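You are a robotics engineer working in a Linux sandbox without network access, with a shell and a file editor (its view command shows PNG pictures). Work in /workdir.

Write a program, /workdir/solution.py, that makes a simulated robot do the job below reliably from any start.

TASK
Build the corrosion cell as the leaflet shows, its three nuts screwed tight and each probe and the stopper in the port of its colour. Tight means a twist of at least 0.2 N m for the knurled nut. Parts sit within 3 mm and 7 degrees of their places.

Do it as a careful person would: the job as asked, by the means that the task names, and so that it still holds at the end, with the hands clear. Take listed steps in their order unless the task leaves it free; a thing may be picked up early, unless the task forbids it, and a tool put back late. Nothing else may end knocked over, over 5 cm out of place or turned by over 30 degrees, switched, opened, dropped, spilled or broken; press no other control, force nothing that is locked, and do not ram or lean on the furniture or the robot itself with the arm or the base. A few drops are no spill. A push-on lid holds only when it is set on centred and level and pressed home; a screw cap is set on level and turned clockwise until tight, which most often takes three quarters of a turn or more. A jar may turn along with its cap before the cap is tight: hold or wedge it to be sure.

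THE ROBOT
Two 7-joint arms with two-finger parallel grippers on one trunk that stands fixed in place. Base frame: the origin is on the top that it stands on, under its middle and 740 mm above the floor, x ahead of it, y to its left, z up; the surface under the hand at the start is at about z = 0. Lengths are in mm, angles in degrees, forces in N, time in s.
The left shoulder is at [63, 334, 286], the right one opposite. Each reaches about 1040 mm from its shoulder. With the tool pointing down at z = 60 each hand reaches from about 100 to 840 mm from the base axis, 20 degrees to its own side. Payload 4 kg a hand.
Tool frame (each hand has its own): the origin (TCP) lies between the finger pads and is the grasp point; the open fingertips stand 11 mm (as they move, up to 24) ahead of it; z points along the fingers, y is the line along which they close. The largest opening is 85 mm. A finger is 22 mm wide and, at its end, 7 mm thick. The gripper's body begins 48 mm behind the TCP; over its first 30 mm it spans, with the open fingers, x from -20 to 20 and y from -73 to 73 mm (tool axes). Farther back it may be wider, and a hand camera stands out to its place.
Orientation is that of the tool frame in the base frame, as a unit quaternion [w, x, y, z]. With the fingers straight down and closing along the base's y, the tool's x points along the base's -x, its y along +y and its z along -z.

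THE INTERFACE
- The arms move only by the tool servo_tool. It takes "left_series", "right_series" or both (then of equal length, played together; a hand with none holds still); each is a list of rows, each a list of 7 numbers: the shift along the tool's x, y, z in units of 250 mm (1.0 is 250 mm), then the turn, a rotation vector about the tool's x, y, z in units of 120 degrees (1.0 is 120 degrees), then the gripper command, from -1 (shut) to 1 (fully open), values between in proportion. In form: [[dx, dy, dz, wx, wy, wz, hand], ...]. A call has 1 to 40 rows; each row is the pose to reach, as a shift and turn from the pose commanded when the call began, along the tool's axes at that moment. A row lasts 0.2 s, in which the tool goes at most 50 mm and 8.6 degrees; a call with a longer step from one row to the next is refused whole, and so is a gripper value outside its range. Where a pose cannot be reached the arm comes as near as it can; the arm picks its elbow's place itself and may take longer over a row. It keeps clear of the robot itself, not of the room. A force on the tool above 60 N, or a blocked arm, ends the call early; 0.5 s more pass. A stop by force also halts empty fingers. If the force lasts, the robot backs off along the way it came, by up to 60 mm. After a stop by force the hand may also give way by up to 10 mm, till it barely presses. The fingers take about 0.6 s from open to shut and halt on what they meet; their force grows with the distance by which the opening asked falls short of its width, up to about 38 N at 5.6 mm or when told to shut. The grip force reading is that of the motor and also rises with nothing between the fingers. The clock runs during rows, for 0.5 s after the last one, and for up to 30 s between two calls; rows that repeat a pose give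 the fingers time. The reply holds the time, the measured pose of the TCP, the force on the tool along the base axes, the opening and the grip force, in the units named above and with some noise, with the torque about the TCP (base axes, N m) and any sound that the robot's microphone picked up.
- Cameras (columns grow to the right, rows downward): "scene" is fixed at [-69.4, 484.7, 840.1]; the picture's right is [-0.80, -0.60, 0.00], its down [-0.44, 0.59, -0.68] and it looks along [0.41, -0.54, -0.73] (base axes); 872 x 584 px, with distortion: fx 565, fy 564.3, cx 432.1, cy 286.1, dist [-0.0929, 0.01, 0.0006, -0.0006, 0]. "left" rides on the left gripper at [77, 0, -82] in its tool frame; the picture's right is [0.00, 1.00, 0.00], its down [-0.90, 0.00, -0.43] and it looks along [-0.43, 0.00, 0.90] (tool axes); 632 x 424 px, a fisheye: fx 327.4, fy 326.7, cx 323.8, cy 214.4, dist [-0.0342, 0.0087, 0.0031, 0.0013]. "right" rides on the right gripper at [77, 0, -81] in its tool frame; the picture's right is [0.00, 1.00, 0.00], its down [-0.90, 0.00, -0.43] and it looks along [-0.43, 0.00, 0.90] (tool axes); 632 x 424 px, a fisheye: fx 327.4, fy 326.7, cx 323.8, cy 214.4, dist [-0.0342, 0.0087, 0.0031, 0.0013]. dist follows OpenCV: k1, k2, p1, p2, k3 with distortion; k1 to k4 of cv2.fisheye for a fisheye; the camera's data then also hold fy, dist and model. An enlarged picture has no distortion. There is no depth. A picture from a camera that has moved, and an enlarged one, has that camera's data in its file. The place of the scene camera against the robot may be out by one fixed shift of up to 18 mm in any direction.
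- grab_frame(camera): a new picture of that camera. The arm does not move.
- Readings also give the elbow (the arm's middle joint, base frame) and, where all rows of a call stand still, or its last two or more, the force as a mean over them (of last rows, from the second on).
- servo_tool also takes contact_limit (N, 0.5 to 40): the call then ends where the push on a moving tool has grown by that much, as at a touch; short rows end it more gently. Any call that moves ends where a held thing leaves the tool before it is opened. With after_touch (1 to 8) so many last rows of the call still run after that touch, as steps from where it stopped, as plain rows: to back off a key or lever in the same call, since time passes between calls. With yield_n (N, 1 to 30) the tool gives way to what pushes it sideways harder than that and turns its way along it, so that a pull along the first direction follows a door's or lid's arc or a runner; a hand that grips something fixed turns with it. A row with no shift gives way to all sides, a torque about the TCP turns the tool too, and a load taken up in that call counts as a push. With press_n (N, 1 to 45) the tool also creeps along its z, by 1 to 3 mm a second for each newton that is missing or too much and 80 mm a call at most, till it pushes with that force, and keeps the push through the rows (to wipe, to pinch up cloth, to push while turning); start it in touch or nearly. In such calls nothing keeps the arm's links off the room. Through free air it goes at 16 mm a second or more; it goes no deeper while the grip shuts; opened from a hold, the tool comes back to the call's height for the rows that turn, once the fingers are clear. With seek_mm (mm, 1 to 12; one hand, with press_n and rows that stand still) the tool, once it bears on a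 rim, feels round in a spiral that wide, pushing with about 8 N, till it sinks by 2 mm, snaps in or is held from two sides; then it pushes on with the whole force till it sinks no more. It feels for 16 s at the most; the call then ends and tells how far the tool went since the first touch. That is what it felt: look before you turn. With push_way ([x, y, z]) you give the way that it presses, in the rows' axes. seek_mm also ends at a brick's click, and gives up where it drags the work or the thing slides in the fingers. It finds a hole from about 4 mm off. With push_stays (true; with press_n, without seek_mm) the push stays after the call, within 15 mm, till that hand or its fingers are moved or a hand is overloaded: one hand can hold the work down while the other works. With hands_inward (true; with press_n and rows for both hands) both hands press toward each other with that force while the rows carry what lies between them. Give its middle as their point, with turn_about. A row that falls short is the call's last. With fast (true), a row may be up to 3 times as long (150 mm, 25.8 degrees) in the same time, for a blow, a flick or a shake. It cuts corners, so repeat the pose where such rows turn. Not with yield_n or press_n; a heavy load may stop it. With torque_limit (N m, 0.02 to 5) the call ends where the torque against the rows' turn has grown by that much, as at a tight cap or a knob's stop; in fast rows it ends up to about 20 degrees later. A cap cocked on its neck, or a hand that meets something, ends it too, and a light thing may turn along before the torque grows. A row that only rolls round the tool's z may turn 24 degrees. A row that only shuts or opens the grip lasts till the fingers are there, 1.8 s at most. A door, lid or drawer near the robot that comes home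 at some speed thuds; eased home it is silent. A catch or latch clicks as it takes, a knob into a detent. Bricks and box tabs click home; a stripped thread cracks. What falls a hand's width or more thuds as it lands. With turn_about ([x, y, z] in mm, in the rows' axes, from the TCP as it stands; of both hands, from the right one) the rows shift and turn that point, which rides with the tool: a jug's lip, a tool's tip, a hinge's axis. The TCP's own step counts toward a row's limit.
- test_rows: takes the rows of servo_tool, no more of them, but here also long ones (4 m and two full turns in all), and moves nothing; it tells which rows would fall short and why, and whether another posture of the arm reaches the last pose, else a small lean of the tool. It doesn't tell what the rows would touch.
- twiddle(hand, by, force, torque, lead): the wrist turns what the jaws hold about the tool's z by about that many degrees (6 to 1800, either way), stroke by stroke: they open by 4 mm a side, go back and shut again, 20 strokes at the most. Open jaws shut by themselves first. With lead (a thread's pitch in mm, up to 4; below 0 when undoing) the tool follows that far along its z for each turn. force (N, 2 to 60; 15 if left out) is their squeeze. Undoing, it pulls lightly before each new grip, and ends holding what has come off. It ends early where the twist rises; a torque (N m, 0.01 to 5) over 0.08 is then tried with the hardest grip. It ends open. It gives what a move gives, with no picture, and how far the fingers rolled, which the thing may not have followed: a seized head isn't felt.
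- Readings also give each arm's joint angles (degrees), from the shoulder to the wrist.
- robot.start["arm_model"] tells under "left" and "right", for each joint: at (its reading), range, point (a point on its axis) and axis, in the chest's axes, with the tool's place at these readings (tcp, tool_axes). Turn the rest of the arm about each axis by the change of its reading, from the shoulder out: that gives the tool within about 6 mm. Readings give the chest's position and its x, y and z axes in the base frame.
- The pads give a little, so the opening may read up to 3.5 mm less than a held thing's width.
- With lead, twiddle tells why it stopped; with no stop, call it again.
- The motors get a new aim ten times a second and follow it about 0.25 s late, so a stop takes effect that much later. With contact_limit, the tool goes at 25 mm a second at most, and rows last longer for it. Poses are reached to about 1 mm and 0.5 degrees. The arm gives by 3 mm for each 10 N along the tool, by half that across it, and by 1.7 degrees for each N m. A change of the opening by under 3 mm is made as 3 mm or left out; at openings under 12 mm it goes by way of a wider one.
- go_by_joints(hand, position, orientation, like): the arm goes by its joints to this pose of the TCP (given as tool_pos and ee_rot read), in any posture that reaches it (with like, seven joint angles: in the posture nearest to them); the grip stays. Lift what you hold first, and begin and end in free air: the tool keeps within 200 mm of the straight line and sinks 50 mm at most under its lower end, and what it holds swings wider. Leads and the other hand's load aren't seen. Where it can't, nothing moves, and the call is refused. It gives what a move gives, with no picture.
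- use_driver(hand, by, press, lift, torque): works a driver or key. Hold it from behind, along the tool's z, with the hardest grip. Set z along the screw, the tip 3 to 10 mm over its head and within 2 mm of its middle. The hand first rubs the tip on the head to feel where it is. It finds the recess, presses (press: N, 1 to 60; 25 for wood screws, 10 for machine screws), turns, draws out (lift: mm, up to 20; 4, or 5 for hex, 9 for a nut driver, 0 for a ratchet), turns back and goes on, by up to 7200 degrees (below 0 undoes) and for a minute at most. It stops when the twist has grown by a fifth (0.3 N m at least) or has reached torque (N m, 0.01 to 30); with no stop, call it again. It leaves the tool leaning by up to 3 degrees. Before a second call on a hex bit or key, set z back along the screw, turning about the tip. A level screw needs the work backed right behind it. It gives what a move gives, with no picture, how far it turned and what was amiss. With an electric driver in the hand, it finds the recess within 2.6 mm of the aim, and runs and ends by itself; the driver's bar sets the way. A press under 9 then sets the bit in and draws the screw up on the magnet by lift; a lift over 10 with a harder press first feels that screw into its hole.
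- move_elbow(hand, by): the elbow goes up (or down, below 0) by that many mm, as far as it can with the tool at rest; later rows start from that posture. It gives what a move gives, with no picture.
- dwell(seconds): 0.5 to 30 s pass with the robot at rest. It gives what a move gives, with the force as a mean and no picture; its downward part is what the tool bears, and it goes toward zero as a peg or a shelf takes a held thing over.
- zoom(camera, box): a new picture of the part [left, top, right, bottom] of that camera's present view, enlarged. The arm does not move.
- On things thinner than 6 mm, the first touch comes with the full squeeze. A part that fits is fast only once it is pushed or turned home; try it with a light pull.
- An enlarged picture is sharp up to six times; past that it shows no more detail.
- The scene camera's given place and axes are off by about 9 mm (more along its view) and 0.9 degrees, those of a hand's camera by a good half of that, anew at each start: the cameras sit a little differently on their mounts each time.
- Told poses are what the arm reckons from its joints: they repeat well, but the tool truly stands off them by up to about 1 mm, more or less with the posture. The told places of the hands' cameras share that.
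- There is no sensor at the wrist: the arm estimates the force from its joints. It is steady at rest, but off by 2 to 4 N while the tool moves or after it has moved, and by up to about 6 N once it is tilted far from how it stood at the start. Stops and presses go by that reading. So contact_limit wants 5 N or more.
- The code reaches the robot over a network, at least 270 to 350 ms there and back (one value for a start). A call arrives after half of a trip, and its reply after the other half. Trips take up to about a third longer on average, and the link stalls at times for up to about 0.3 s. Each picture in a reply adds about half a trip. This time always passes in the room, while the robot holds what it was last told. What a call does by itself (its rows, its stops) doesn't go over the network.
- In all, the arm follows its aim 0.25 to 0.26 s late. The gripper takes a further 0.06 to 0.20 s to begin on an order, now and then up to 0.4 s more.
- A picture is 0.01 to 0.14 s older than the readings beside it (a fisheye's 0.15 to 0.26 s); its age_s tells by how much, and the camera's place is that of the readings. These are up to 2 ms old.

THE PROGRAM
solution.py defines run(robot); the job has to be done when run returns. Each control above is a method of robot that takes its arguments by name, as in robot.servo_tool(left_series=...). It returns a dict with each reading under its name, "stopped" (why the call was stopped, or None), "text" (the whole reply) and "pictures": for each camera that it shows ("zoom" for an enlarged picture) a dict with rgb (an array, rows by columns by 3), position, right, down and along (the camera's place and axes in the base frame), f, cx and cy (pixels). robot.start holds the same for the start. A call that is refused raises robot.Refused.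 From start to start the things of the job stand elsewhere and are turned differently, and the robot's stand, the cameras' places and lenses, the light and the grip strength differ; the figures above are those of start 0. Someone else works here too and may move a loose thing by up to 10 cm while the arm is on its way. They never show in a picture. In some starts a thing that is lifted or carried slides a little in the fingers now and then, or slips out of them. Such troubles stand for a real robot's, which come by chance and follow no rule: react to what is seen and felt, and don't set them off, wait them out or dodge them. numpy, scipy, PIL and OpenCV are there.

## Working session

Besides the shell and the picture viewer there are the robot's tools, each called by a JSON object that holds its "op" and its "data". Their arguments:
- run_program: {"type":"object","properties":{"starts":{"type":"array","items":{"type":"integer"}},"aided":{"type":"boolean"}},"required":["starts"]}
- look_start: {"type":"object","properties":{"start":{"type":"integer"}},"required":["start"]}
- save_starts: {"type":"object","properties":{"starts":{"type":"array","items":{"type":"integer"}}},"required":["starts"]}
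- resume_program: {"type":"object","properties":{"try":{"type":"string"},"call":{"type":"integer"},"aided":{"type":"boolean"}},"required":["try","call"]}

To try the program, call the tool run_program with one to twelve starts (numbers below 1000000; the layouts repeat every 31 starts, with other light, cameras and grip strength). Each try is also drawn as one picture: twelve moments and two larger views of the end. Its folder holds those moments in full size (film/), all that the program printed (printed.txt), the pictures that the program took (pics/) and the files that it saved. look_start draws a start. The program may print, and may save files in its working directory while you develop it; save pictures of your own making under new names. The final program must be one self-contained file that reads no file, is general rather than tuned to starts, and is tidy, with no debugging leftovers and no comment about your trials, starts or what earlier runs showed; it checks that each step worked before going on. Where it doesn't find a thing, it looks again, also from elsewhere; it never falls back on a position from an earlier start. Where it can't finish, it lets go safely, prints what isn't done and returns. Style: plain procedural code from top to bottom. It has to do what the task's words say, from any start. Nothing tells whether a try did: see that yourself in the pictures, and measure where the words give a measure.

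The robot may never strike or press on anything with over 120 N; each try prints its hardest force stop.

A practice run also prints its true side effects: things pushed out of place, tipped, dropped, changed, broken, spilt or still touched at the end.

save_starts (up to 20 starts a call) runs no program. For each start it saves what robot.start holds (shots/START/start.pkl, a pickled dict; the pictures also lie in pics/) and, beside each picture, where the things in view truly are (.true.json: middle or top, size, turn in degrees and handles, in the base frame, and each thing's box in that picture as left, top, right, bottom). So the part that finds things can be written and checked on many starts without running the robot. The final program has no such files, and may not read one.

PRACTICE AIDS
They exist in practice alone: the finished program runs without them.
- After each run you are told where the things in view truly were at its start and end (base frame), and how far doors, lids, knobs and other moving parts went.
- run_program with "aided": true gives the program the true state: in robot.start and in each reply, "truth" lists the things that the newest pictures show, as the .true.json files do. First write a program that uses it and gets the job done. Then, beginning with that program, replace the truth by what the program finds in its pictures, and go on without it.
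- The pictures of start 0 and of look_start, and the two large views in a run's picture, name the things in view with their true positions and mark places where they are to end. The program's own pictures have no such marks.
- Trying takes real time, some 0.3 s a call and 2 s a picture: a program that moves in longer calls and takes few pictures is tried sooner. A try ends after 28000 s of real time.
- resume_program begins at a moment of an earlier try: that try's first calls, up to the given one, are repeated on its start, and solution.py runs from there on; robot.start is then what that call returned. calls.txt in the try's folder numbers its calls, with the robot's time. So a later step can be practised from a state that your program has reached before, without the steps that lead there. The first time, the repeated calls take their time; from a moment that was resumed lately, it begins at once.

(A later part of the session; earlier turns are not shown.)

```bash
cd /workdir && cat src/p5_task.py | grep -v "^\s*note("
```

```text
# ---------------------------------------------------------------- taking, carrying and setting down

def seat_of(name):
    """Where a part belongs, going by the newest sight of the base or the lid."""
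    base, lid, kind = state.things["base"], state.things["lid"], state.things[name].kind
    if kind == "probe":
        port = PROBES[name][2]
        at = on(lid, SHAPES["lid"].height * UP if port is None else PORT_RADIUS * spoke(port) + LID_THICKNESS * UP)
    elif kind == "nut":
        at = on(lid, STUD_RADIUS * spoke(state.studs[name]) + (SEAT_HEIGHT[kind] - SEAT_HEIGHT["lid"]) * UP)
    else:
        at = on(base, SEAT_HEIGHT[kind] * UP)
    return as_goal(new_thing(name, at, yaw_of(base)), seat=True)


def is_seated(name):
    thing, seat = state.things[name], seat_of(name)
    aligned = tilt_of(thing) < 4 and (name != "lid" or abs(wrap(yaw_of(thing) - yaw_of(seat))) < 3)
    return aligned and np.linalg.norm(thing.at - seat.at) < 2.5


def holds(plan):
    return state.grip[plan.hand] == -1 and opening(plan.hand) > 2 and state.now[plan.hand + "_grasp_force"] > 10


def holds_as_planned(plan):
    """Whether the opening is the thing's width. A makeshift grip may turn the thing, so any width will do for it."""
    return holds(plan) and (plan.makeshift or -3.6 < opening(plan.hand) - plan.width < 2.5)


def square_up(hold, kind, grip):
    """Corrects a hold for the pads having centred the thing and set its axis along their faces."""
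    axis, pinch = hold.axes[:, 2], (fingertip(grip.width) - 8) * UP
    R = turn(np.cross(axis, axis * [1, 0, 1]), math.degrees(1))
    hold.at, hold.axes = pinch + R @ (hold.at - pinch), R @ hold.axes
    hold.at[1] = -grip.side * SHAPES[kind].wall


def follow(name, hand):
    """Notes a held thing where the tool now has it."""
    thing, (p, R) = state.things[name], tool_pose(hand)
    thing.at, thing.axes = p + R @ state.hold.at, R @ state.hold.axes


def let_go(hand, way):
    set_opening(hand, opening(hand) + 13)
    p, R = state.aim[hand]
    play(hand, steps((p, R), (p + 25 * way, R), 8) + steps((p + 25 * way, R), (p + 110 * way, R), 30))


def take(name, plan):
    """Looks at a thing from above and from close by, grips it and lifts it. Tells whether it did."""
    thing, hand = state.things[name], plan.hand
    planned = copy_of(thing)
    p, R = grip_pose(thing, plan.take, plan)
    way = way_in(thing.kind, R)
    set_opening(hand, plan.width + plan.play)
    if not travel(hand, p + HOVER * way, R) or not reaches(hand, p, R):
        return False
    for stand_off in (45, 0):
        seen = sight(name, look(hand), maybe_upended=True)
        as_planned = seen and apart(thing.at, planned.at) < 6 and np.linalg.norm(rotvec(thing.axes @ planned.axes.T)) < 10
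        aim = grip_pose(thing, plan.take, plan)[0] + stand_off * way
        if not as_planned or move(hand, aim, R, contact_limit=12)["stopped"]:
            move(hand, p + HOVER * way, R, step=15)
            if not seen:
                find_again(name, hand)
            return False
    set_opening(hand, 0)
    if not holds_as_planned(plan):
        set_opening(hand, max(opening(hand), plan.width) + 13)
        move(hand, p + HOVER * way, R, step=15)
        return False
    state.hold, thing.in_port = hold_on(thing, *tool_pose(hand)), False
    if not plan.makeshift:
        square_up(state.hold, thing.kind, plan)
    move(hand, aim + 110 * way, R, step=15)
    return True


def pose_for(plan):
    """The tool's pose that has the held thing at the plan's goal, the lid with its front to the base's front."""
    _, R = pose_at(plan.goal, state.hold, plan.leave, plan)
    if plan.goal.seat and plan.goal.kind == "lid":
        R = turn(UP, yaw_of(plan.goal) - bearing(R @ state.hold.axes[:, 0])) @ R
    return plan.goal.at - R @ state.hold.at, R


def plan_route(name, plan, over_goal, upright):
    """How a held thing passes all others on its way to a pose over its goal: best low, and over the bare table.

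    The hand climbs to a first pose, goes from start to end, upright or leaning as it is, and comes down from a last pose.
    It twists either early, from first to start, or late, from end to last.
    """
    hand, shape, here = plan.hand, SHAPES[state.things[name].kind], state.aim[plan.hand]
    leaving, arriving = [tool_axes(heading_of(R)) if upright else R for _, R in (here, over_goal)]
    twist = twist_of(hand, over_goal[0], arriving) - twist_of(hand, here[0], leaving)
    twist = twist if (upright or not plan.lean) and abs(twist) > 40 else 0.0
    load = state.hold.at + drum(shape.radius, -rod_of(name), shape.height, 16) @ state.hold.axes.T
    boxes, rows = np.vstack([hand_boxes(plan.width), [[load.min(0), load.max(0)]]]), obstacles([name])
    bystanders, lowest, best = obstacles([name, *state.cell]), max(here[0][2], over_goal[0][2]), None
    for z in np.arange(lowest, max(lowest, 370) + 1, 15):
        first, last = within_reach(hand, level_with(here[0], z), leaving), within_reach(hand, level_with(over_goal[0], z), arriving)
        climbs = [steps(low, high, 40) for low, high in ((here, first), (over_goal, last))]
        for early, bow in itertools.product({twist, 0.0}, (0, -70, 70, -140, 140)):
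            starts = [(first[0], turn(UP, angle) @ leaving) for angle in np.linspace(0, early, 8)]
            ends = [(last[0], turn(UP, angle) @ arriving) for angle in np.linspace(early - twist, 0, 8)]
            poses = route(hand, starts[-1], ends[0], bow)
            passed = starts + poses + ends + [pose for climb in climbs for pose in climb[len(climb) // 2:]]
            lack = max(0.0, 18 - min(min(room(boxes, *pose, rows), forearm_room(hand, *pose)) for pose in passed))
            cost = lack + z / 50 + abs(bow) / 100 + 0.5 * (early != twist) + 0.4 * overflown(poses, bystanders)
            if cost < cost_of(best):
                best = SimpleNamespace(first=first, start=starts[-1], end=ends[0], last=last, bow=bow, lack=lack, cost=cost,
                                       climbs=upright and plan.lean or z > here[0][2] + 2, early=early, late=twist - early)
        if best.cost < z / 50 + 0.3:
            break
    return best


def carry(name, plan):
    """Takes a held thing to a place over its goal. Tells whether it got there."""
    hand, (p, R) = plan.hand, pose_for(plan)
    p = p + max(plan.goal.entry + 50, 110 - plan.goal.at[2]) * way_in(plan.goal.kind, R)
    way = plan_route(name, plan, (p, R), upright=bool(plan.tip))
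    if way.lack > 10 and plan.lean and not plan.tip:
        way = min(way, plan_route(name, plan, (p, R), upright=True), key=cost_of)
    going = not (way.climbs and move(hand, *way.first, step=25)["stopped"])
    if going and way.early:
        going = swing(hand, *way.start) and holds(plan)
    going = going and not play(hand, route(hand, state.aim[hand], way.end, way.bow))["stopped"]
    if going and way.late:
        going = swing(hand, *way.last) and holds(plan)
    if going:
        move(hand, p, R, step=25)
    return going and holds(plan) and np.linalg.norm(tool_pose(hand)[0] - p) < 10


def sight_load(name, plan):
    """Measures anew how a thing sits in the grip and where its seat is. Tells whether both are still there."""
    hand, kind = plan.hand, state.things[name].kind
    view = look(hand)
    follow(name, hand)
    if not holds(plan):
        return False
    if sight_held(name, view):
        state.hold = hold_on(state.things[name], *tool_pose(hand))
    if plan.goal.seat and kind != "lid" and apart(state.things[name].at, plan.goal.at) < 20:
        if not sight_cell(view) and "lid" not in state.cell:
            return False
        plan.goal = seat_of(name)
    return True


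def has_caught(name, plan):
    """Whether a thing that was lowered has stopped short of its goal.

    On the table it may come down with one edge first, and a probe whose rod is well in its hole drops the rest of the way.
    """
    thing = state.things[name]
    highest = plan.goal.at[2] + (12 if not plan.goal.entry else 9 if thing.kind == "probe" else 2)
    follow(name, plan.hand)
    if thing.at[2] > highest:
        sight_load(name, plan)
    return holds(plan) and thing.at[2] > highest


def set_down(name, plan):
    """Lowers a held thing to its goal by sight and then by touch; where it catches, feels round and tries to the side."""
    thing, hand, entry = state.things[name], plan.hand, plan.goal.entry
    if not sight_load(name, plan):
        return False
    for nudge in NUDGES:
        p, R = pose_for(plan)
        move(hand, p + (entry + 10) * UP, R, step=6, contact_limit=12)
        if not sight_load(name, plan):
            return False
        p, R = pose_for(plan)
        p = p + turn(UP, heading_of(R)) @ [*nudge, 0]
        above = (p + (entry + 8) * UP, R)
        poses = steps(state.aim[hand], above, 3) + [above] + steps(above, (p - 3 * UP, R), 3)
        play(hand, poses + poses[-1:], contact_limit=8)
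        caught = has_caught(name, plan)
        if caught and plan.goal.seat and thing.kind != "probe":
            play(hand, [state.aim[hand]] * 2, press_n=8, seek_mm=3, push_way=(R.T @ -UP).tolist())
            caught = has_caught(name, plan)
        if not caught:
            return holds(plan)
        move(hand, state.aim[hand][0] + (plan.goal.at[2] + entry + 10 - thing.at[2]) * UP, step=6)
    return False


def deliver(name, plan):
    """Carries a held thing to the plan's goal and leaves it there. Tells whether it did; if not, it may still be held."""
    thing, hand = state.things[name], plan.hand
    arrived = sight_load(name, plan) and carry(name, plan) and set_down(name, plan)
    if holds(plan) and not arrived:
        return False
    follow(name, hand)
    if apart(thing.at, plan.goal.at) < 6:
        thing.at[2], thing.axes = plan.goal.at[2], righting(thing.axes[:, 2]) @ thing.axes
        thing.in_port = plan.goal.seat and name in PROBES
    if arrived:
        let_go(hand, way_in(thing.kind, state.aim[hand][1]))
    if plan.makeshift or not (arrived and sight_left(name, look(hand))):
        find_again(name, hand)
    return arrived


def sight_left(name, view):
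    """Checks on a thing that the hand has just left, and on the cell that it may stand in."""
    thing = state.things[name]
    if name != "lid" and apart(thing.at, state.things["base"].at) < PLATE_HALF:
        sight_cell(view)
    return stands_in_port(thing, view) if thing.in_port else sight(name, view)


def study_base(hand, heading):
    """Looks at the base from close above, and for it if it is not there, unless the lid hides it."""
    if apart(state.things["lid"].at, state.things["base"].at) < PLATE_HALF:
        return
    p, R = grip_pose(seat_of("lid"), heading, new_grip("lid"))
    set_opening(hand, 85)
    if travel(hand, p + 90 * UP, R) and not sight_cell(look(hand)):
        before, parts = state.things["base"], {name: state.things.pop(name) for name in state.cell[1:]}
        find_again("base", hand)
        state.things.update(parts)
        move_cell(before)


def put_back(name, plan, origin):
    """Returns a held thing that did not go in to where it was taken from."""
    deliver(name, SimpleNamespace(**{**vars(plan), "leave": plan.take, "tip": 0.0, "goal": as_goal(origin)}))
    if holds(plan):
        raise Unfinished(f"the {name} goes neither to its seat nor back")
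    study_base(plan.hand, plan.leave)


def mend_cell(plan):
    """Checks that a fall has not knocked the open cell's topmost part from its seat, and fits that part anew if it has."""
    name = state.cell[-1]
    study_base(plan.hand, plan.leave)
    view = look(plan.hand)
    if not (sight(name, view) and has_its_colour(state.things[name], [view]) and is_seated(name)):
        find_again(name, plan.hand)
        if not is_seated(name):
            fit_part(state.cell.pop(), fell=True)


def fit_part(name, fell=False):
    """Brings a part to its seat, by way of the table where no one grip does it, and tries again after a mishap."""
    shunned = []
    for _ in range(24):
        plan = plan_move(name, seat_of(name), shunned)
        if not plan:
            raise Unfinished(f"no grip reaches the {name}")
        origin = copy_of(state.things[name])
        if plan.goal.seat and name in ("cap", "tube", "lid") and apart(origin.at, plan.goal.at) > SHAPES[name].radius + 20:
            if fell:
                mend_cell(plan)
                fell = False
                continue
            if name == "lid":
                study_base(plan.hand, plan.leave)  # The lid will hide it.
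                plan.goal = seat_of(name)
        if take(name, plan):
            arrived = deliver(name, plan)
            if arrived and is_seated(name):
                state.cell.append(name)
                return
            fell = fell or not (arrived or holds(plan))
            if holds(plan):
                put_back(name, plan, origin)
        shunned = shunned + [plan] if apart(origin.at, state.things[name].at) < 6 else []
    raise Unfinished(f"the {name} does not go to its seat")


# ---------------------------------------------------------------- the nuts

def stroke(hand, back, forth=0.0, sink=0.0):
    """Opens, rolls back, shuts on the nut and turns it clockwise."""
    p, R = state.aim[hand]
    loose = (SHAPES["nut"].width + 10) / 42.5 - 1
    out = np.linspace(0, back, math.ceil(back / 22.5) + 1).tolist() + [back]
    home = np.linspace(0, 1, math.ceil(forth / 22.5) + 1).tolist() + [1.0]
    rows = [[0, 0, 0, 0, 0, -angle / 120, loose] for angle in out]
    rows += [[0, 0, share * sink / 250, 0, 0, (share * forth - back) / 120, -1] for share in home]
    reply = ask("servo_tool", **{hand + "_series": rows})
    state.grip[hand] = -1.0
    track(hand, p + sink * R[:, 2], R @ turn(UP, forth - back), sure=not reply["stopped"])


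def view_of_stud(name, hand):
    """A new view of a nut on its stud, with the cell and so the stud measured anew."""
    view = look(hand)
    sight_cell(view)
    state.things[name].at = level_with(seat_of(name).at, state.things[name].at[2])
    return view


def stand_over(name, hand, p, R):
    """Takes the open hand to a place over a nut on its stud, and measures the nut from there."""
    set_opening(hand, SHAPES["nut"].width + 13)
    if not travel(hand, p + 60 * UP, R):
        raise Unfinished(f"the {hand} arm finds no way to the {name}")
    if not sight(name, view_of_stud(name, hand)):
        raise Unfinished(f"the {name} is not seen on its stud")


def draw_home(hand, p, R):
    """A last short stroke with the pads as low on the nut as they go, their tips resting on the lid."""
    move(hand, p, R @ turn(UP, -30))
    move(hand, p - 12 * UP, step=2, contact_limit=8)
    stroke(hand, 0, 60, sink=1.0)
    set_opening(hand, SHAPES["nut"].width + 13)
    move(hand, p, step=4)


def turn_nut(name, stance, degrees, home=False):
    """Turns a nut on its stud, stroke by stroke, and measures its height afterward."""
    nut, hand = state.things[name], stance.hand
    stand_over(name, hand, *grip_pose(nut, stance.heading, stance))
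    p, R = grip_pose(nut, stance.heading, stance)
    if move(hand, p, R, contact_limit=12)["stopped"]:
        raise Unfinished(f"the fingers do not get round the {name}")
    count = math.ceil(degrees / (2 * stance.sweep))
    sweep, sink = degrees / count, min(PITCH * degrees / 360, max(0.0, thread_left(name)))
    for k in range(count):
        stroke(hand, sweep if k else sweep / 2, sweep, sink / count)
        if not holds_as_planned(stance):
            raise Unfinished(f"the {name} is no longer between the fingers")
    weak = state.now[hand + "_grasp_force"] < FIRM_GRIP
    set_opening(hand, SHAPES["nut"].width + 13)
    for _ in range(home * (1 + weak)):
        draw_home(hand, p, R)
    move(hand, state.aim[hand][0] + 60 * UP, step=15)
    nut.at = nut.at - sink * UP
    sight_height(name, view_of_stud(name, hand))


def press_along(hand, shift):
    """Shifts the aim of a tool that presses on a nut's rim. The arm is springy, so the tool lags behind."""
    p, R = state.aim[hand]
    poses = steps((p, R), (p + shift, R), 4)
    return play(hand, poses + poses[-1:] * 2, press_n=RIM_PRESS, push_way=(R.T @ -UP).tolist())


def push_nut(name):
    """Presses the shut fingertips on a nut's rim and pushes it round. Tells whether it is down and bears the twist asked for."""
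    nut, push = state.things[name], plan_push(name)
    hand, along = push.hand, spoke(push.way)
    stand_over(name, hand, *rim_pose(nut, push))
    p, R = rim_pose(nut, push)
    set_opening(hand, 0)
    move(hand, p + 8 * UP, R, step=15)
    move(hand, p - 6 * UP, R, step=2, contact_limit=8)
    reply = press_along(hand, 0 * along)
    start, pushed, slid, twist = tool_pose(hand)[0], 0.0, 0.0, 0.0
    nut.at = nut.at + (start[2] - p[2]) * UP
    while not reply["stopped"] and twist < 1.4 * TIGHT and slid < 6 and pushed < 40:
        reply = press_along(hand, 4 * along)
        pushed, slid = pushed + 4, (tool_pose(hand)[0] - start) @ along
        twist = max(twist, -along @ reply[hand + "_wrist_force"] * SHAPES["nut"].radius / 1000)
    if not reply["stopped"]:
        press_along(hand, (slid - pushed) * along)
    move(hand, state.aim[hand][0] + 60 * UP, step=6)
    return twist >= TIGHT and -THREAD < thread_left(name) < THREAD / 2


def thread_left(name):
    """How far a nut stands above the lid."""
    return state.things[name].at[2] - state.things["lid"].at[2] - LID_THICKNESS


def handiest_nut(stud):
    """Of the nuts that are not on a stud yet, the one that is easiest to bring to this one."""
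    options = []
    for name in [name for name in NUTS if name not in state.studs]:
        state.studs[name] = stud
        plan = plan_move(name, seat_of(name), ())
        del state.studs[name]
        options.append((cost_of(plan) + 30 * bool(plan and not plan.goal.seat), name))
    return min(options)[1]


def fit_nuts():
    """Runs all three nuts down to just short of the lid, so that it is not pulled askew, then tightens them in turn."""
    stances = {}
    for stud in STUD_BEARINGS:
        name = handiest_nut(stud)
        state.studs[name] = stud
        fit_part(name)
        stances[name] = plan_stance(name)
        turn_nut(name, stances[name], 360 * THREAD / PITCH - 120)
    loose = list(state.studs)
    for name in loose:
        turn_nut(name, stances[name], 540)
    for degrees in (180, 720, 720, 720):
        for name in loose:
            turn_nut(name, stances[name], degrees, home=True)
        loose = [name for name in loose if not push_nut(name)]
    if loose:
        print(f"Turned home, but not felt to be tight: {', '.join(loose)}.")


# ---------------------------------------------------------------- the job

def begin(robot):
    state.robot, state.now = robot, robot.start
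    state.aim = {hand: tool_pose(hand) for hand in HANDS}
    state.trust, state.grip = dict.fromkeys(HANDS, 1), dict.fromkeys(HANDS, 1.0)
    state.parked, state.calibrated = dict.fromkeys(HANDS, False), dict.fromkeys(HANDS, False)
    state.mounts = {hand: np.zeros(6) for hand in HANDS}
    state.things, state.cell, state.studs, state.table_tone = {}, ["base"], {}, {}


def clear_hands():
    """Sets down by touch whatever a hand still holds, and takes both hands away."""
    for hand in HANDS:
        if state.grip[hand] == -1 and opening(hand) > 1.5:
            move(hand, level_with(state.aim[hand][0], 20), step=5, contact_limit=8)
            let_go(hand, UP)
    for hand in HANDS:
        park(hand)


def run(robot):
    begin(robot)
    to_do = ["disc", "cap", "tube", "lid", "nuts", *PROBES]
    try:
        survey()
        while to_do:
            if to_do[0] == "nuts":
                fit_nuts()
            else:
                fit_part(to_do[0])
            del to_do[0]
    except (Unfinished, robot.Refused) as trouble:
        print(f"Stopped: {trouble}. Not done: {', '.join(to_do)}.")
    clear_hands()
```

```bash
cd /workdir && cat > dev/chk057.py <<'E'
import numpy as np
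# base x,y,turn ; then end places copied from the run's report
R={
372:((326,-121,25),dict(disc=(326,-121,21),cap=(325,-122,25),tube=(326,-121,54),lid=(323,-114,109,25),g1=(291,-125,87),g2=(353,-97,87),gas=(311,-88,86),temp=(320,-156,91),stop=(358,-139,109),ref=(327,-121,95),n1=(297,-58,112),n2=(277,-170,112),n3=(395,-115,112))),
375:((295,-236,-72),dict(cap=(295,-236,25),tube=(295,-237,54),lid=(303,-233,109,-72),g1=(317,-265,87),g2=(295,-200,87),gas=(330,-225,86),temp=(261,-225,91),stop=(274,-265,109),ref=(295,-237,95),n1=(293,-305,112),n2=(361,-214,112),n3=(253,-182,112))),
378:((249,68,154),dict(cap=(249,68,25),tube=(249,68,54),lid=(246,60,109,154),g1=(214,73,87),g2=(276,43,87),gas=(234,36,86),temp=(282,84,91),stop=(244,103,109),ref=(250,68,95),n1=(202,118,112),n2=(219,6,112),n3=(318,61,112))),
381:((283,-1,177),dict(disc=(284,-1,21),cap=(283,-2,25),tube=(284,-2,54),lid=(283,-10,109,177),g1=(317,-15,87),g2=(249,-11,87),gas=(282,-38,86),temp=(306,26,91),stop=(264,28,109),ref=(283,-2,95),n1=(280,-70,112),n2=(349,19,112),n3=(220,26,112))),
384:((306,-40,-88),dict(cap=(306,-40,25),tube=(306,-41,54),lid=(314,-40,109,-88),g1=(318,-74,87),g2=(315,-5,87),gas=(342,-39,86),temp=(275,-20,91),stop=(277,-63,109),ref=(306,-40,95),n1=(285,-106,112),n2=(280,24,112),n3=(375,-38,112))),
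387:((212,30,15),dict(cap=(212,29,25),tube=(212,30,54),lid=(210,38,109,14),g1=(242,49,87),g2=(176,32,87),gas=(203,64,86),temp=(198,-4,91),stop=(240,6,109),ref=(212,29,95),n1=(155,-9,112),n2=(194,97,112),n3=(280,23,112))),
390:((338,-136,137),dict(tube=(338,-137,54),lid=(332,-143,109,137),g1=(306,-122,87),g2=(356,-168,87),gas=(314,-164,86),temp=(374,-130,91),stop=(342,-101,109),ref=(339,-137,95),n1=(401,-163,112),n2=(291,-187,112),n3=(307,-75,112))),
394:((525,-133,77),dict(cap=(525,-133,25),tube=(525,-132,54),lid=(517,-131,109,77),g1=(522,-97,87),g2=(507,-163,87),gas=(490,-125,86),temp=(549,-159,91),stop=(558,-118,109),ref=(525,-133,95),n1=(562,-75,112),n2=(533,-201,112),n3=(457,-118,112))),
395:((271,53,-97),dict(cap=(271,53,25),tube=(271,54,54),lid=(279,52,109,-97),g1=(278,17,87),g2=(286,85,87),gas=(307,48,86),temp=(244,77,91),stop=(239,35,109),ref=(271,52,95),n1=(340,45,112),n2=(255,120,112),n3=(240,-9,112))),
397:((345,-38,-10),dict(disc=(345,-38,21),cap=(345,-38,25),tube=(345,-37,54),lid=(346,-29,109,-10),g1=(380,-33,87),g2=(313,-21,87),gas=(351,-2,86),temp=(319,-63,91),stop=(361,-70,109),ref=(344,-37,95),n1=(404,-72,112),n2=(277,-50,112),n3=(357,30,112))),
400:((185,5,171),dict(cap=(185,6,25),tube=(185,4,54),lid=(184,-4,109,171),g1=(150,-1,87),g2=(218,-12,87),gas=(179,-31,86),temp=(211,30,91),stop=(169,37,109),ref=(185,4,95),n1=(253,18,112),n2=(175,-63,112),n3=(125,38,112))),
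402:((462,-145,45),dict(cap=(462,-146,25),tube=(462,-146,54),lid=(456,-140,109,45),g1=(430,-162,87),g2=(479,-114,87),gas=(437,-121,86),temp=(468,-181,91),stop=(498,-151,109),ref=(462,-146,95),n1=(525,-116,112),n2=(413,-97,112),n3=(433,-208,112))),
}
for s,((x,y,t),d) in R.items():
    def pol(k):
        v=np.array(d[k][:2])-(x,y); return round(float(np.hypot(*v)),1), int(round((np.degrees(np.arctan2(v[1],v[0]))-t)%360))
    print(s,'centre',max(pol(k)[0] for k in('disc','cap','tube','ref') if k in d),'lid',pol('lid'),d['lid'][3]-t,'red',sorted([pol('g1'),pol('g2')],key=lambda a:a[1]),'gas',pol('gas'),'temp',pol('temp'),'stop',pol('stop'),'nuts',sorted(pol(k)[1] for k in('n1','n2','n3')))
E
python3 dev/chk057.py; grep -n "PROBES = " -A4 src/p0_head.py; grep -n "STUD_BEARINGS =\|PORT_RADIUS =" src/p0_head.py
cat > dev/sheet057.py <<'E'
import sys,glob,os
from PIL import Image,ImageDraw
s=sys.argv[1]; lo,hi=int(sys.argv[2]),int(sys.argv[3]); W=int(sys.argv[4]) if len(sys.argv)>4 else 158
fs=[f for f in sorted(glob.glob(f'runs/057_start{s}/pics/*.png'),key=lambda f:int(os.path.basename(f).split('_')[0])) if lo<=int(os.path.basename(f).split('_')[0])<=hi]
H=W*424//632; n=1580//W
im=Image.new('RGB',(n*W,-(-len(fs)//n)*H)); d=ImageDraw.Draw(im)
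for i,f in enumerate(fs):
    im.paste(Image.open(f).resize((W,H),Image.LANCZOS),(i%n*W,i//n*H)); d.text((i%n*W+2,i//n*H+1),os.path.basename(f)[:-4],fill=(255,255,0))
im.save(f'dev/sheet_{s}.png'); print(len(fs),im.size)
E
for s in 372 375 394 395 402 390; do ls runs/057_start$s/pics | sort -n | tail -1; done
```

```text
372 centre 1.4 lid (7.6, 88) 0 red [(36.1, 17), (35.2, 162)] gas (36.2, 89) temp (35.5, 235) stop (36.7, 306) nuts [90, 200, 340]
375 centre 1.0 lid (8.5, 93) 0 red [(36.4, 19), (36.0, 162)] gas (36.7, 89) temp (35.7, 234) stop (35.8, 306) nuts [90, 200, 340]
378 centre 1.0 lid (8.5, 95) 0 red [(35.4, 18), (36.8, 163)] gas (35.3, 91) temp (36.7, 232) stop (35.4, 304) nuts [90, 200, 339]
381 centre 1.4 lid (9.0, 93) 0 red [(35.4, 19), (36.8, 161)] gas (37.0, 91) temp (35.5, 233) stop (34.7, 306) nuts [91, 200, 340]
384 centre 1.0 lid (8.0, 88) 0 red [(36.1, 17), (36.1, 164)] gas (36.0, 90) temp (36.9, 235) stop (37.0, 306) nuts [90, 200, 340]
387 centre 1.0 lid (8.2, 89) -1 red [(35.5, 17), (36.1, 162)] gas (35.2, 90) temp (36.8, 233) stop (36.9, 304) nuts [90, 199, 339]
390 centre 1.4 lid (9.2, 92) 0 red [(34.9, 19), (36.7, 162)] gas (36.9, 92) temp (36.5, 232) stop (35.2, 306) nuts [90, 200, 340]
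394 centre 1.0 lid (8.2, 89) 0 red [(36.1, 18), (35.0, 162)] gas (35.9, 90) temp (35.4, 236) stop (36.2, 307) nuts [91, 200, 340]
395 centre 1.0 lid (8.1, 90) 0 red [(36.7, 18), (35.3, 162)] gas (36.3, 89) temp (36.1, 235) stop (36.7, 306) nuts [90, 200, 340]
397 centre 1.4 lid (9.1, 94) 0 red [(35.4, 18), (36.2, 162)] gas (36.5, 91) temp (36.1, 234) stop (35.8, 307) nuts [90, 200, 340]
400 centre 1.0 lid (9.1, 93) 0 red [(35.5, 19), (37.1, 162)] gas (36.5, 90) temp (36.1, 233) stop (35.8, 306) nuts [91, 200, 340]
402 centre 1.0 lid (7.8, 95) 0 red [(35.4, 16), (36.2, 163)] gas (34.7, 91) temp (36.5, 234) stop (36.5, 306) nuts [91, 200, 340]
62:PROBES = {
63-    "reference electrode": ("blue", 86.0, None),
64-    "first graphite electrode": ("red", 62.0, 18.0),
65-    "second graphite electrode": ("red", 62.0, 162.0),
66-    "port stopper": ("black", 16.0, 306.0),
52:LID_THICKNESS, LID_FLAT, BOSS_RADIUS, PORT_RADIUS = 10.0, 65.8, 13.5, 35.9
1004_right.png
1103_right.png
1023_left.png
915_left.png
971_left.png
800_right.png
```

```bash
cd /workdir && python3 dev/sheet057.py 372 0 2000 132; python3 dev/sheet057.py 375 0 2000 132; python3 dev/sheet057.py 390 60 230 226
```

```text
180 (1452, 1496)
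203 (1452, 1672)
35 (1356, 906)
```

View /workdir/dev/sheet_372.png

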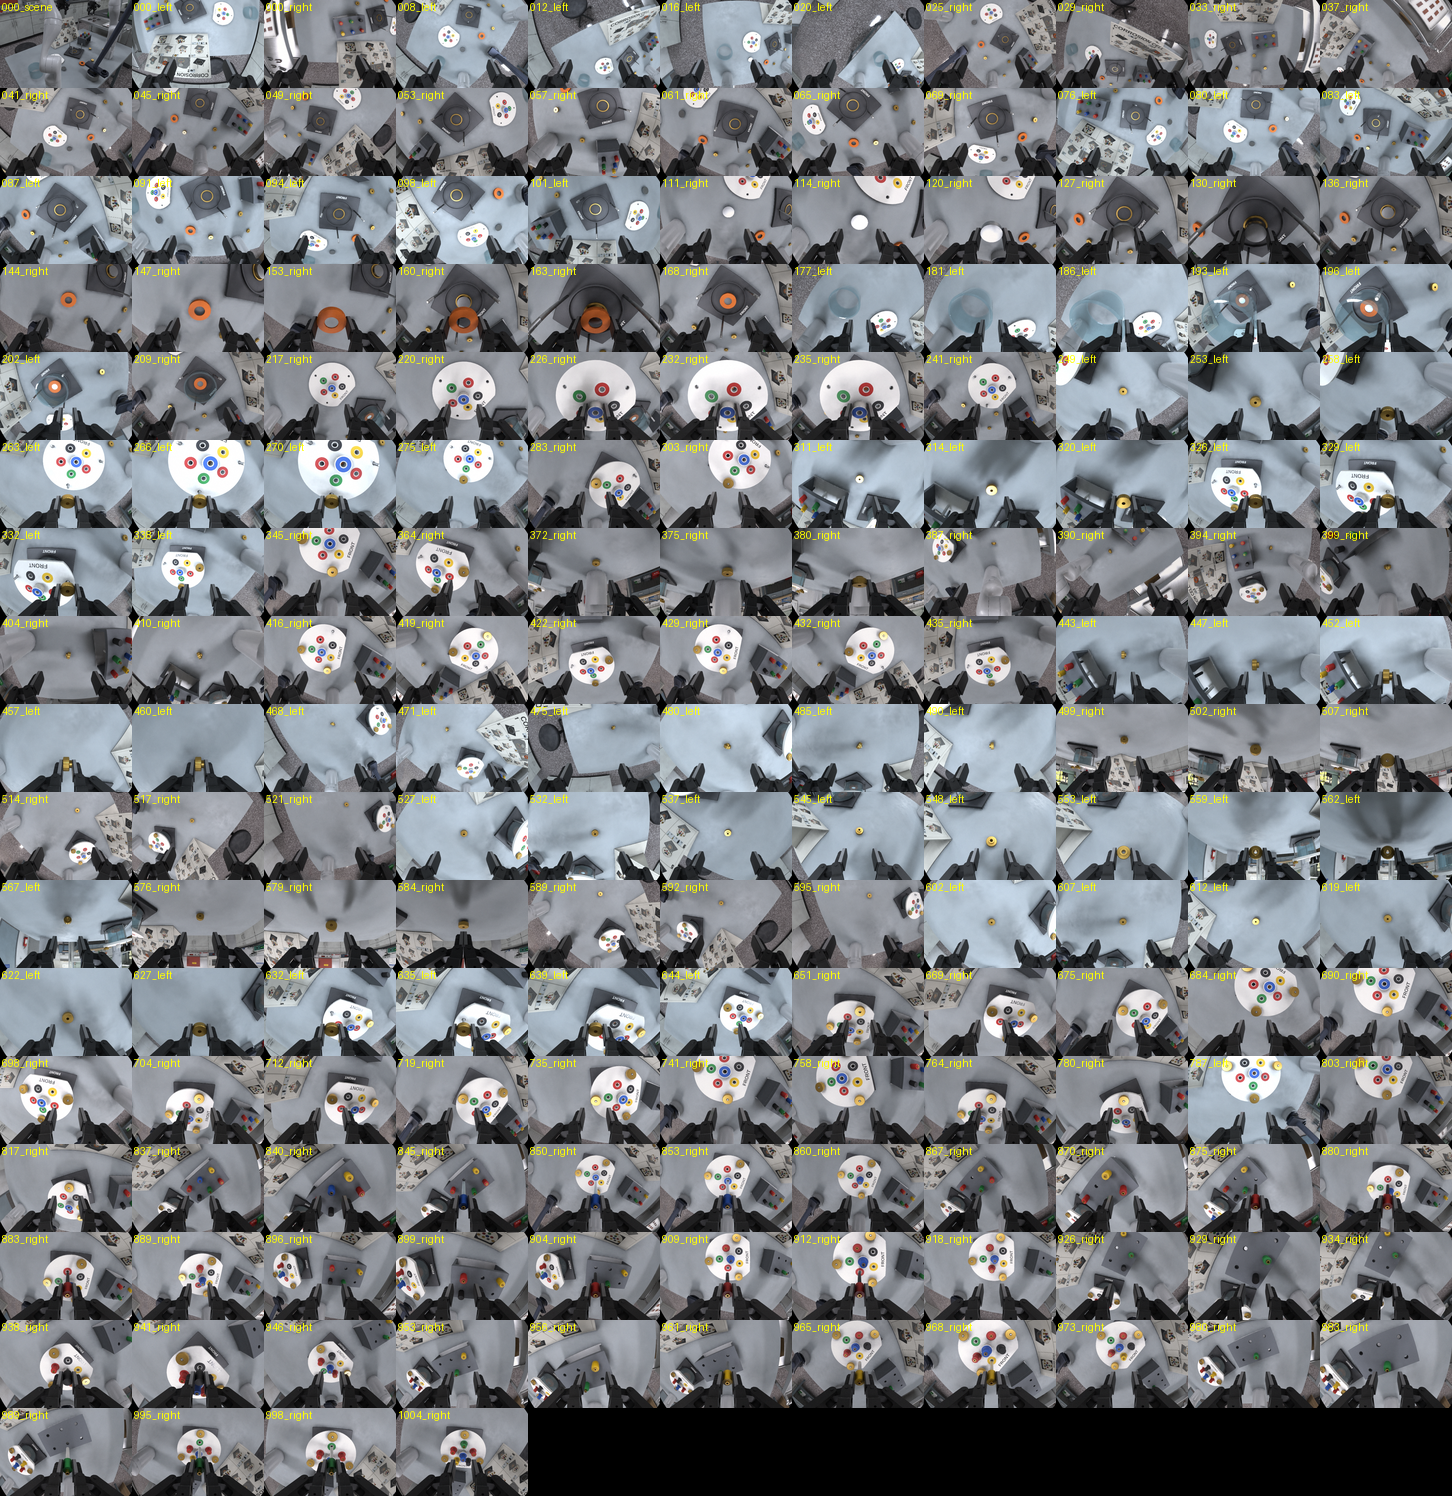

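View /workdir/dev/sheet_375.png

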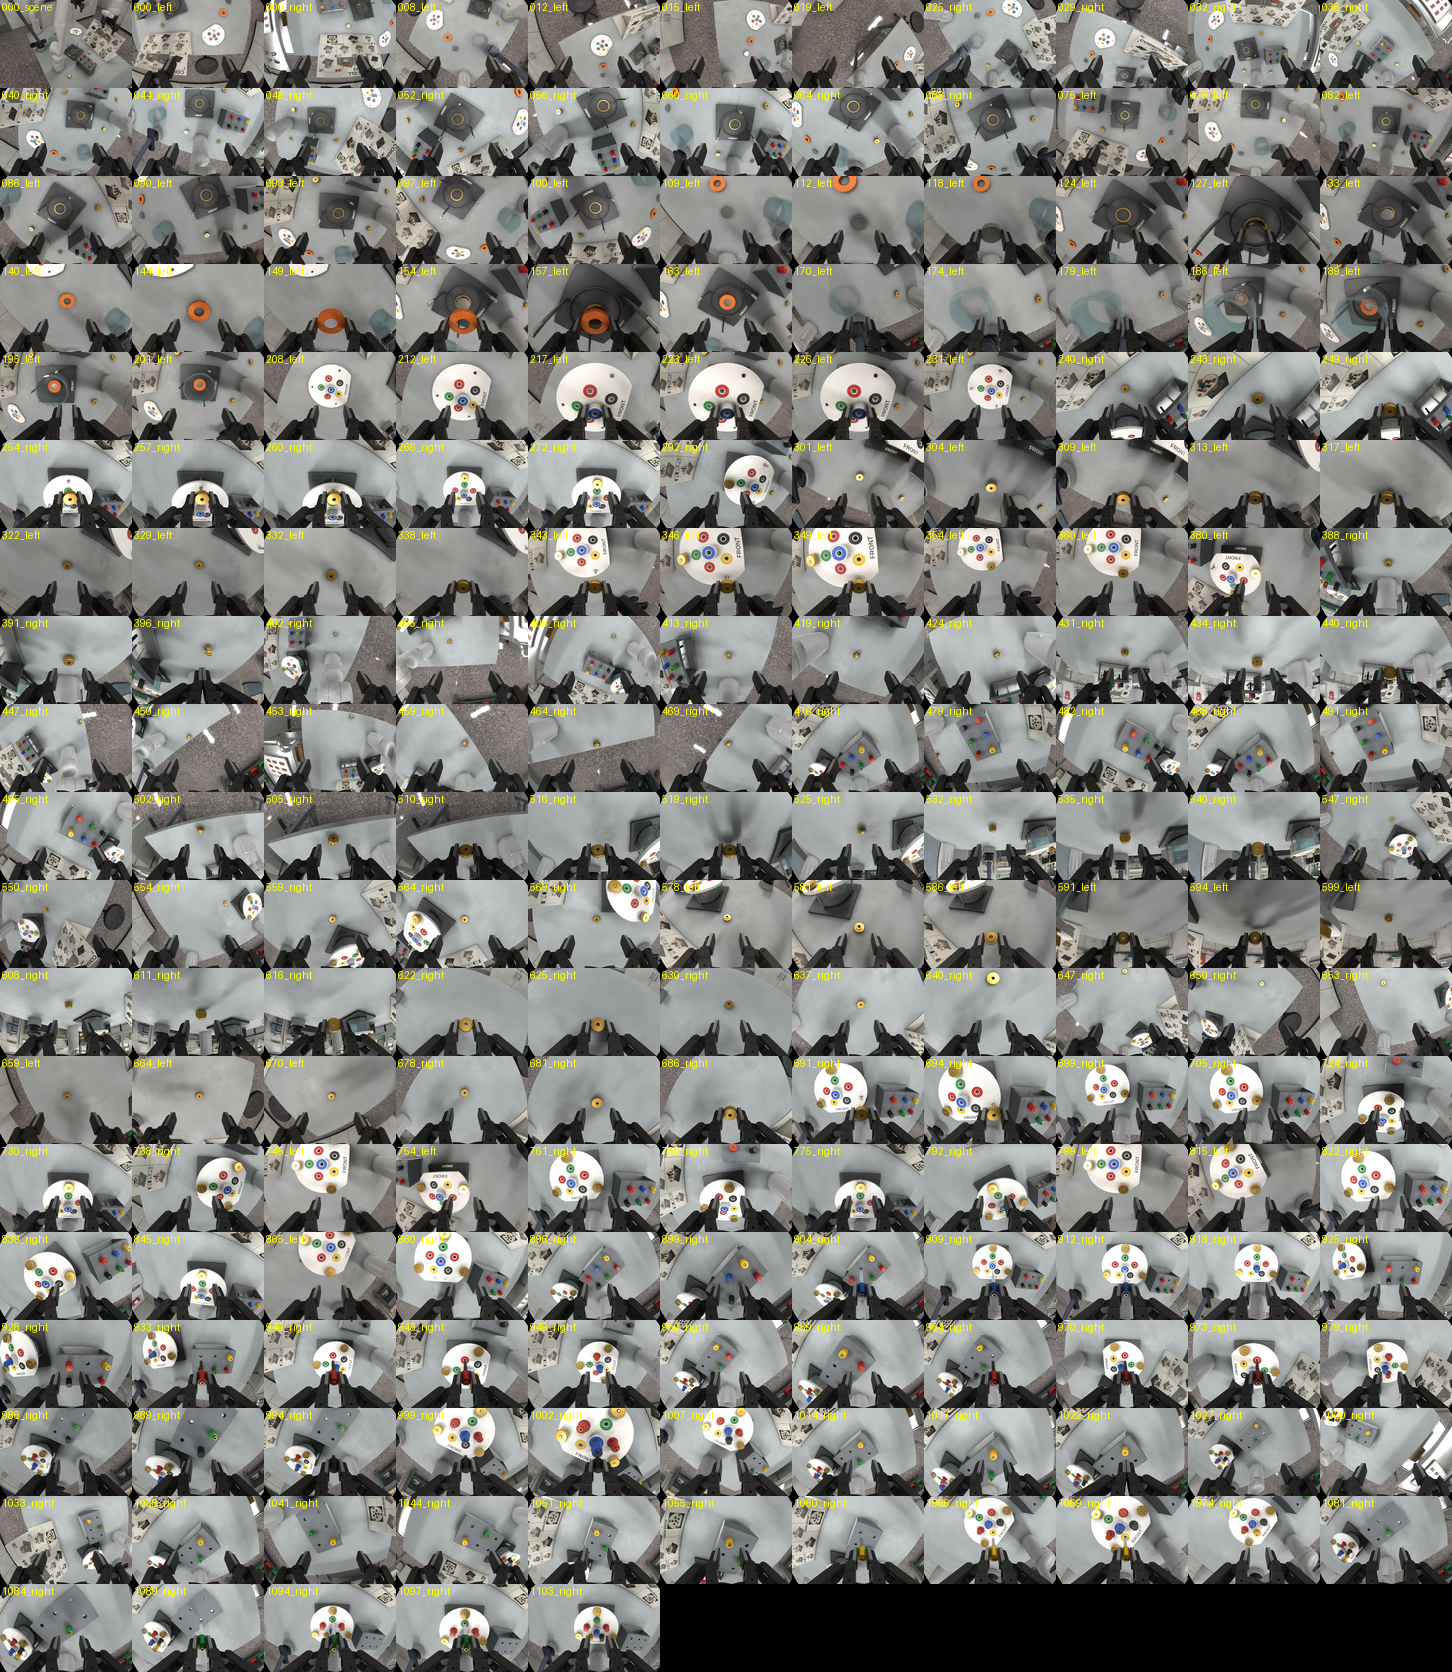

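View /workdir/dev/sheet_390.png

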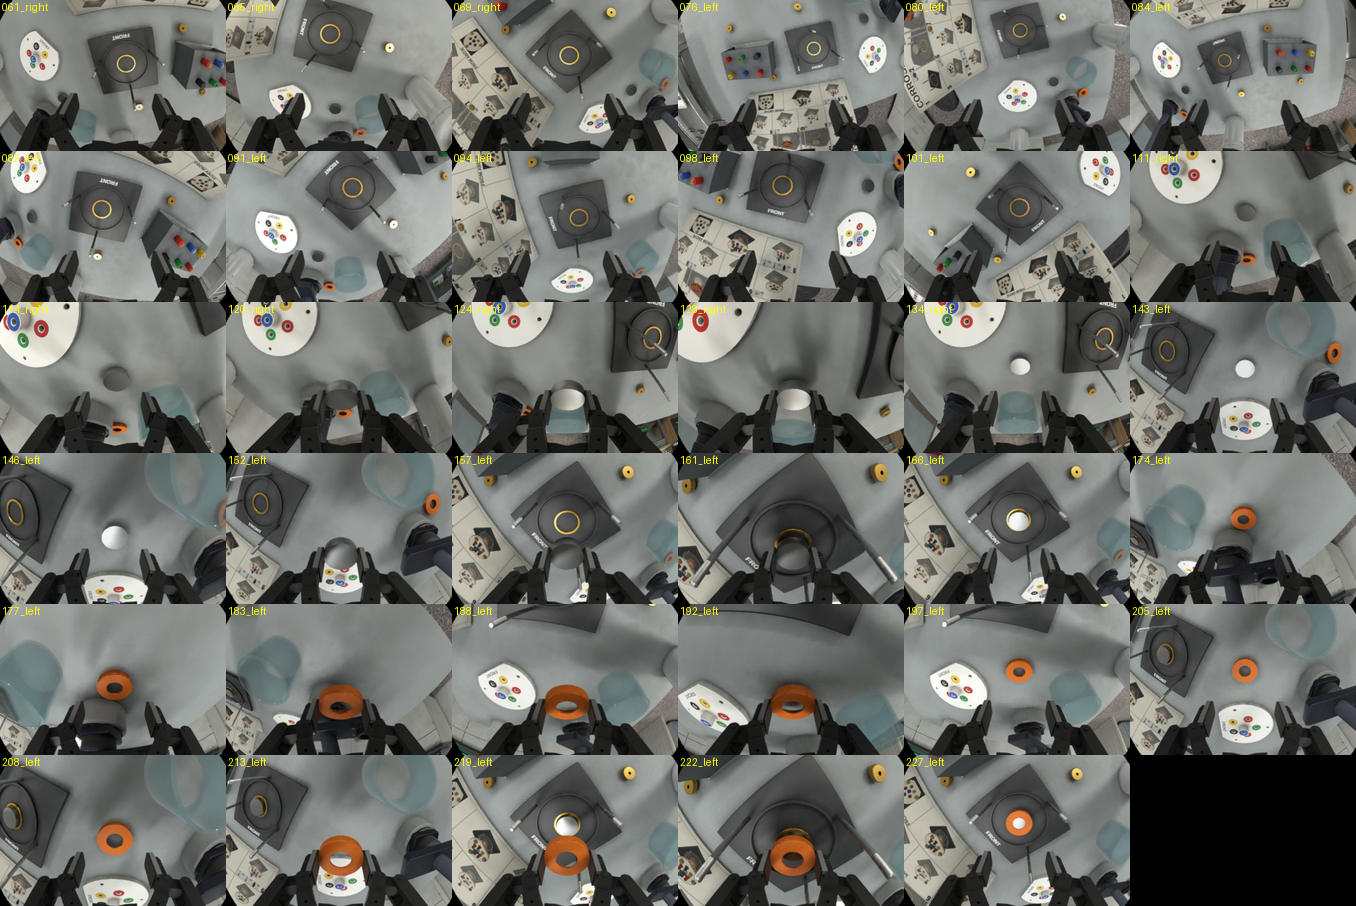

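```bash
cd /workdir && for s in 394 395 402 378 381 384 387 397 400; do python3 dev/sheet057.py $s 100 2000 132; done; python3 dev/sheet057.py 390 228 2000 132
```

```text
158 (1452, 1320)
142 (1452, 1144)
146 (1452, 1232)
119 (1452, 968)
111 (1452, 968)
115 (1452, 968)
109 (1452, 880)
107 (1452, 880)
108 (1452, 880)
89 (1452, 792)
```

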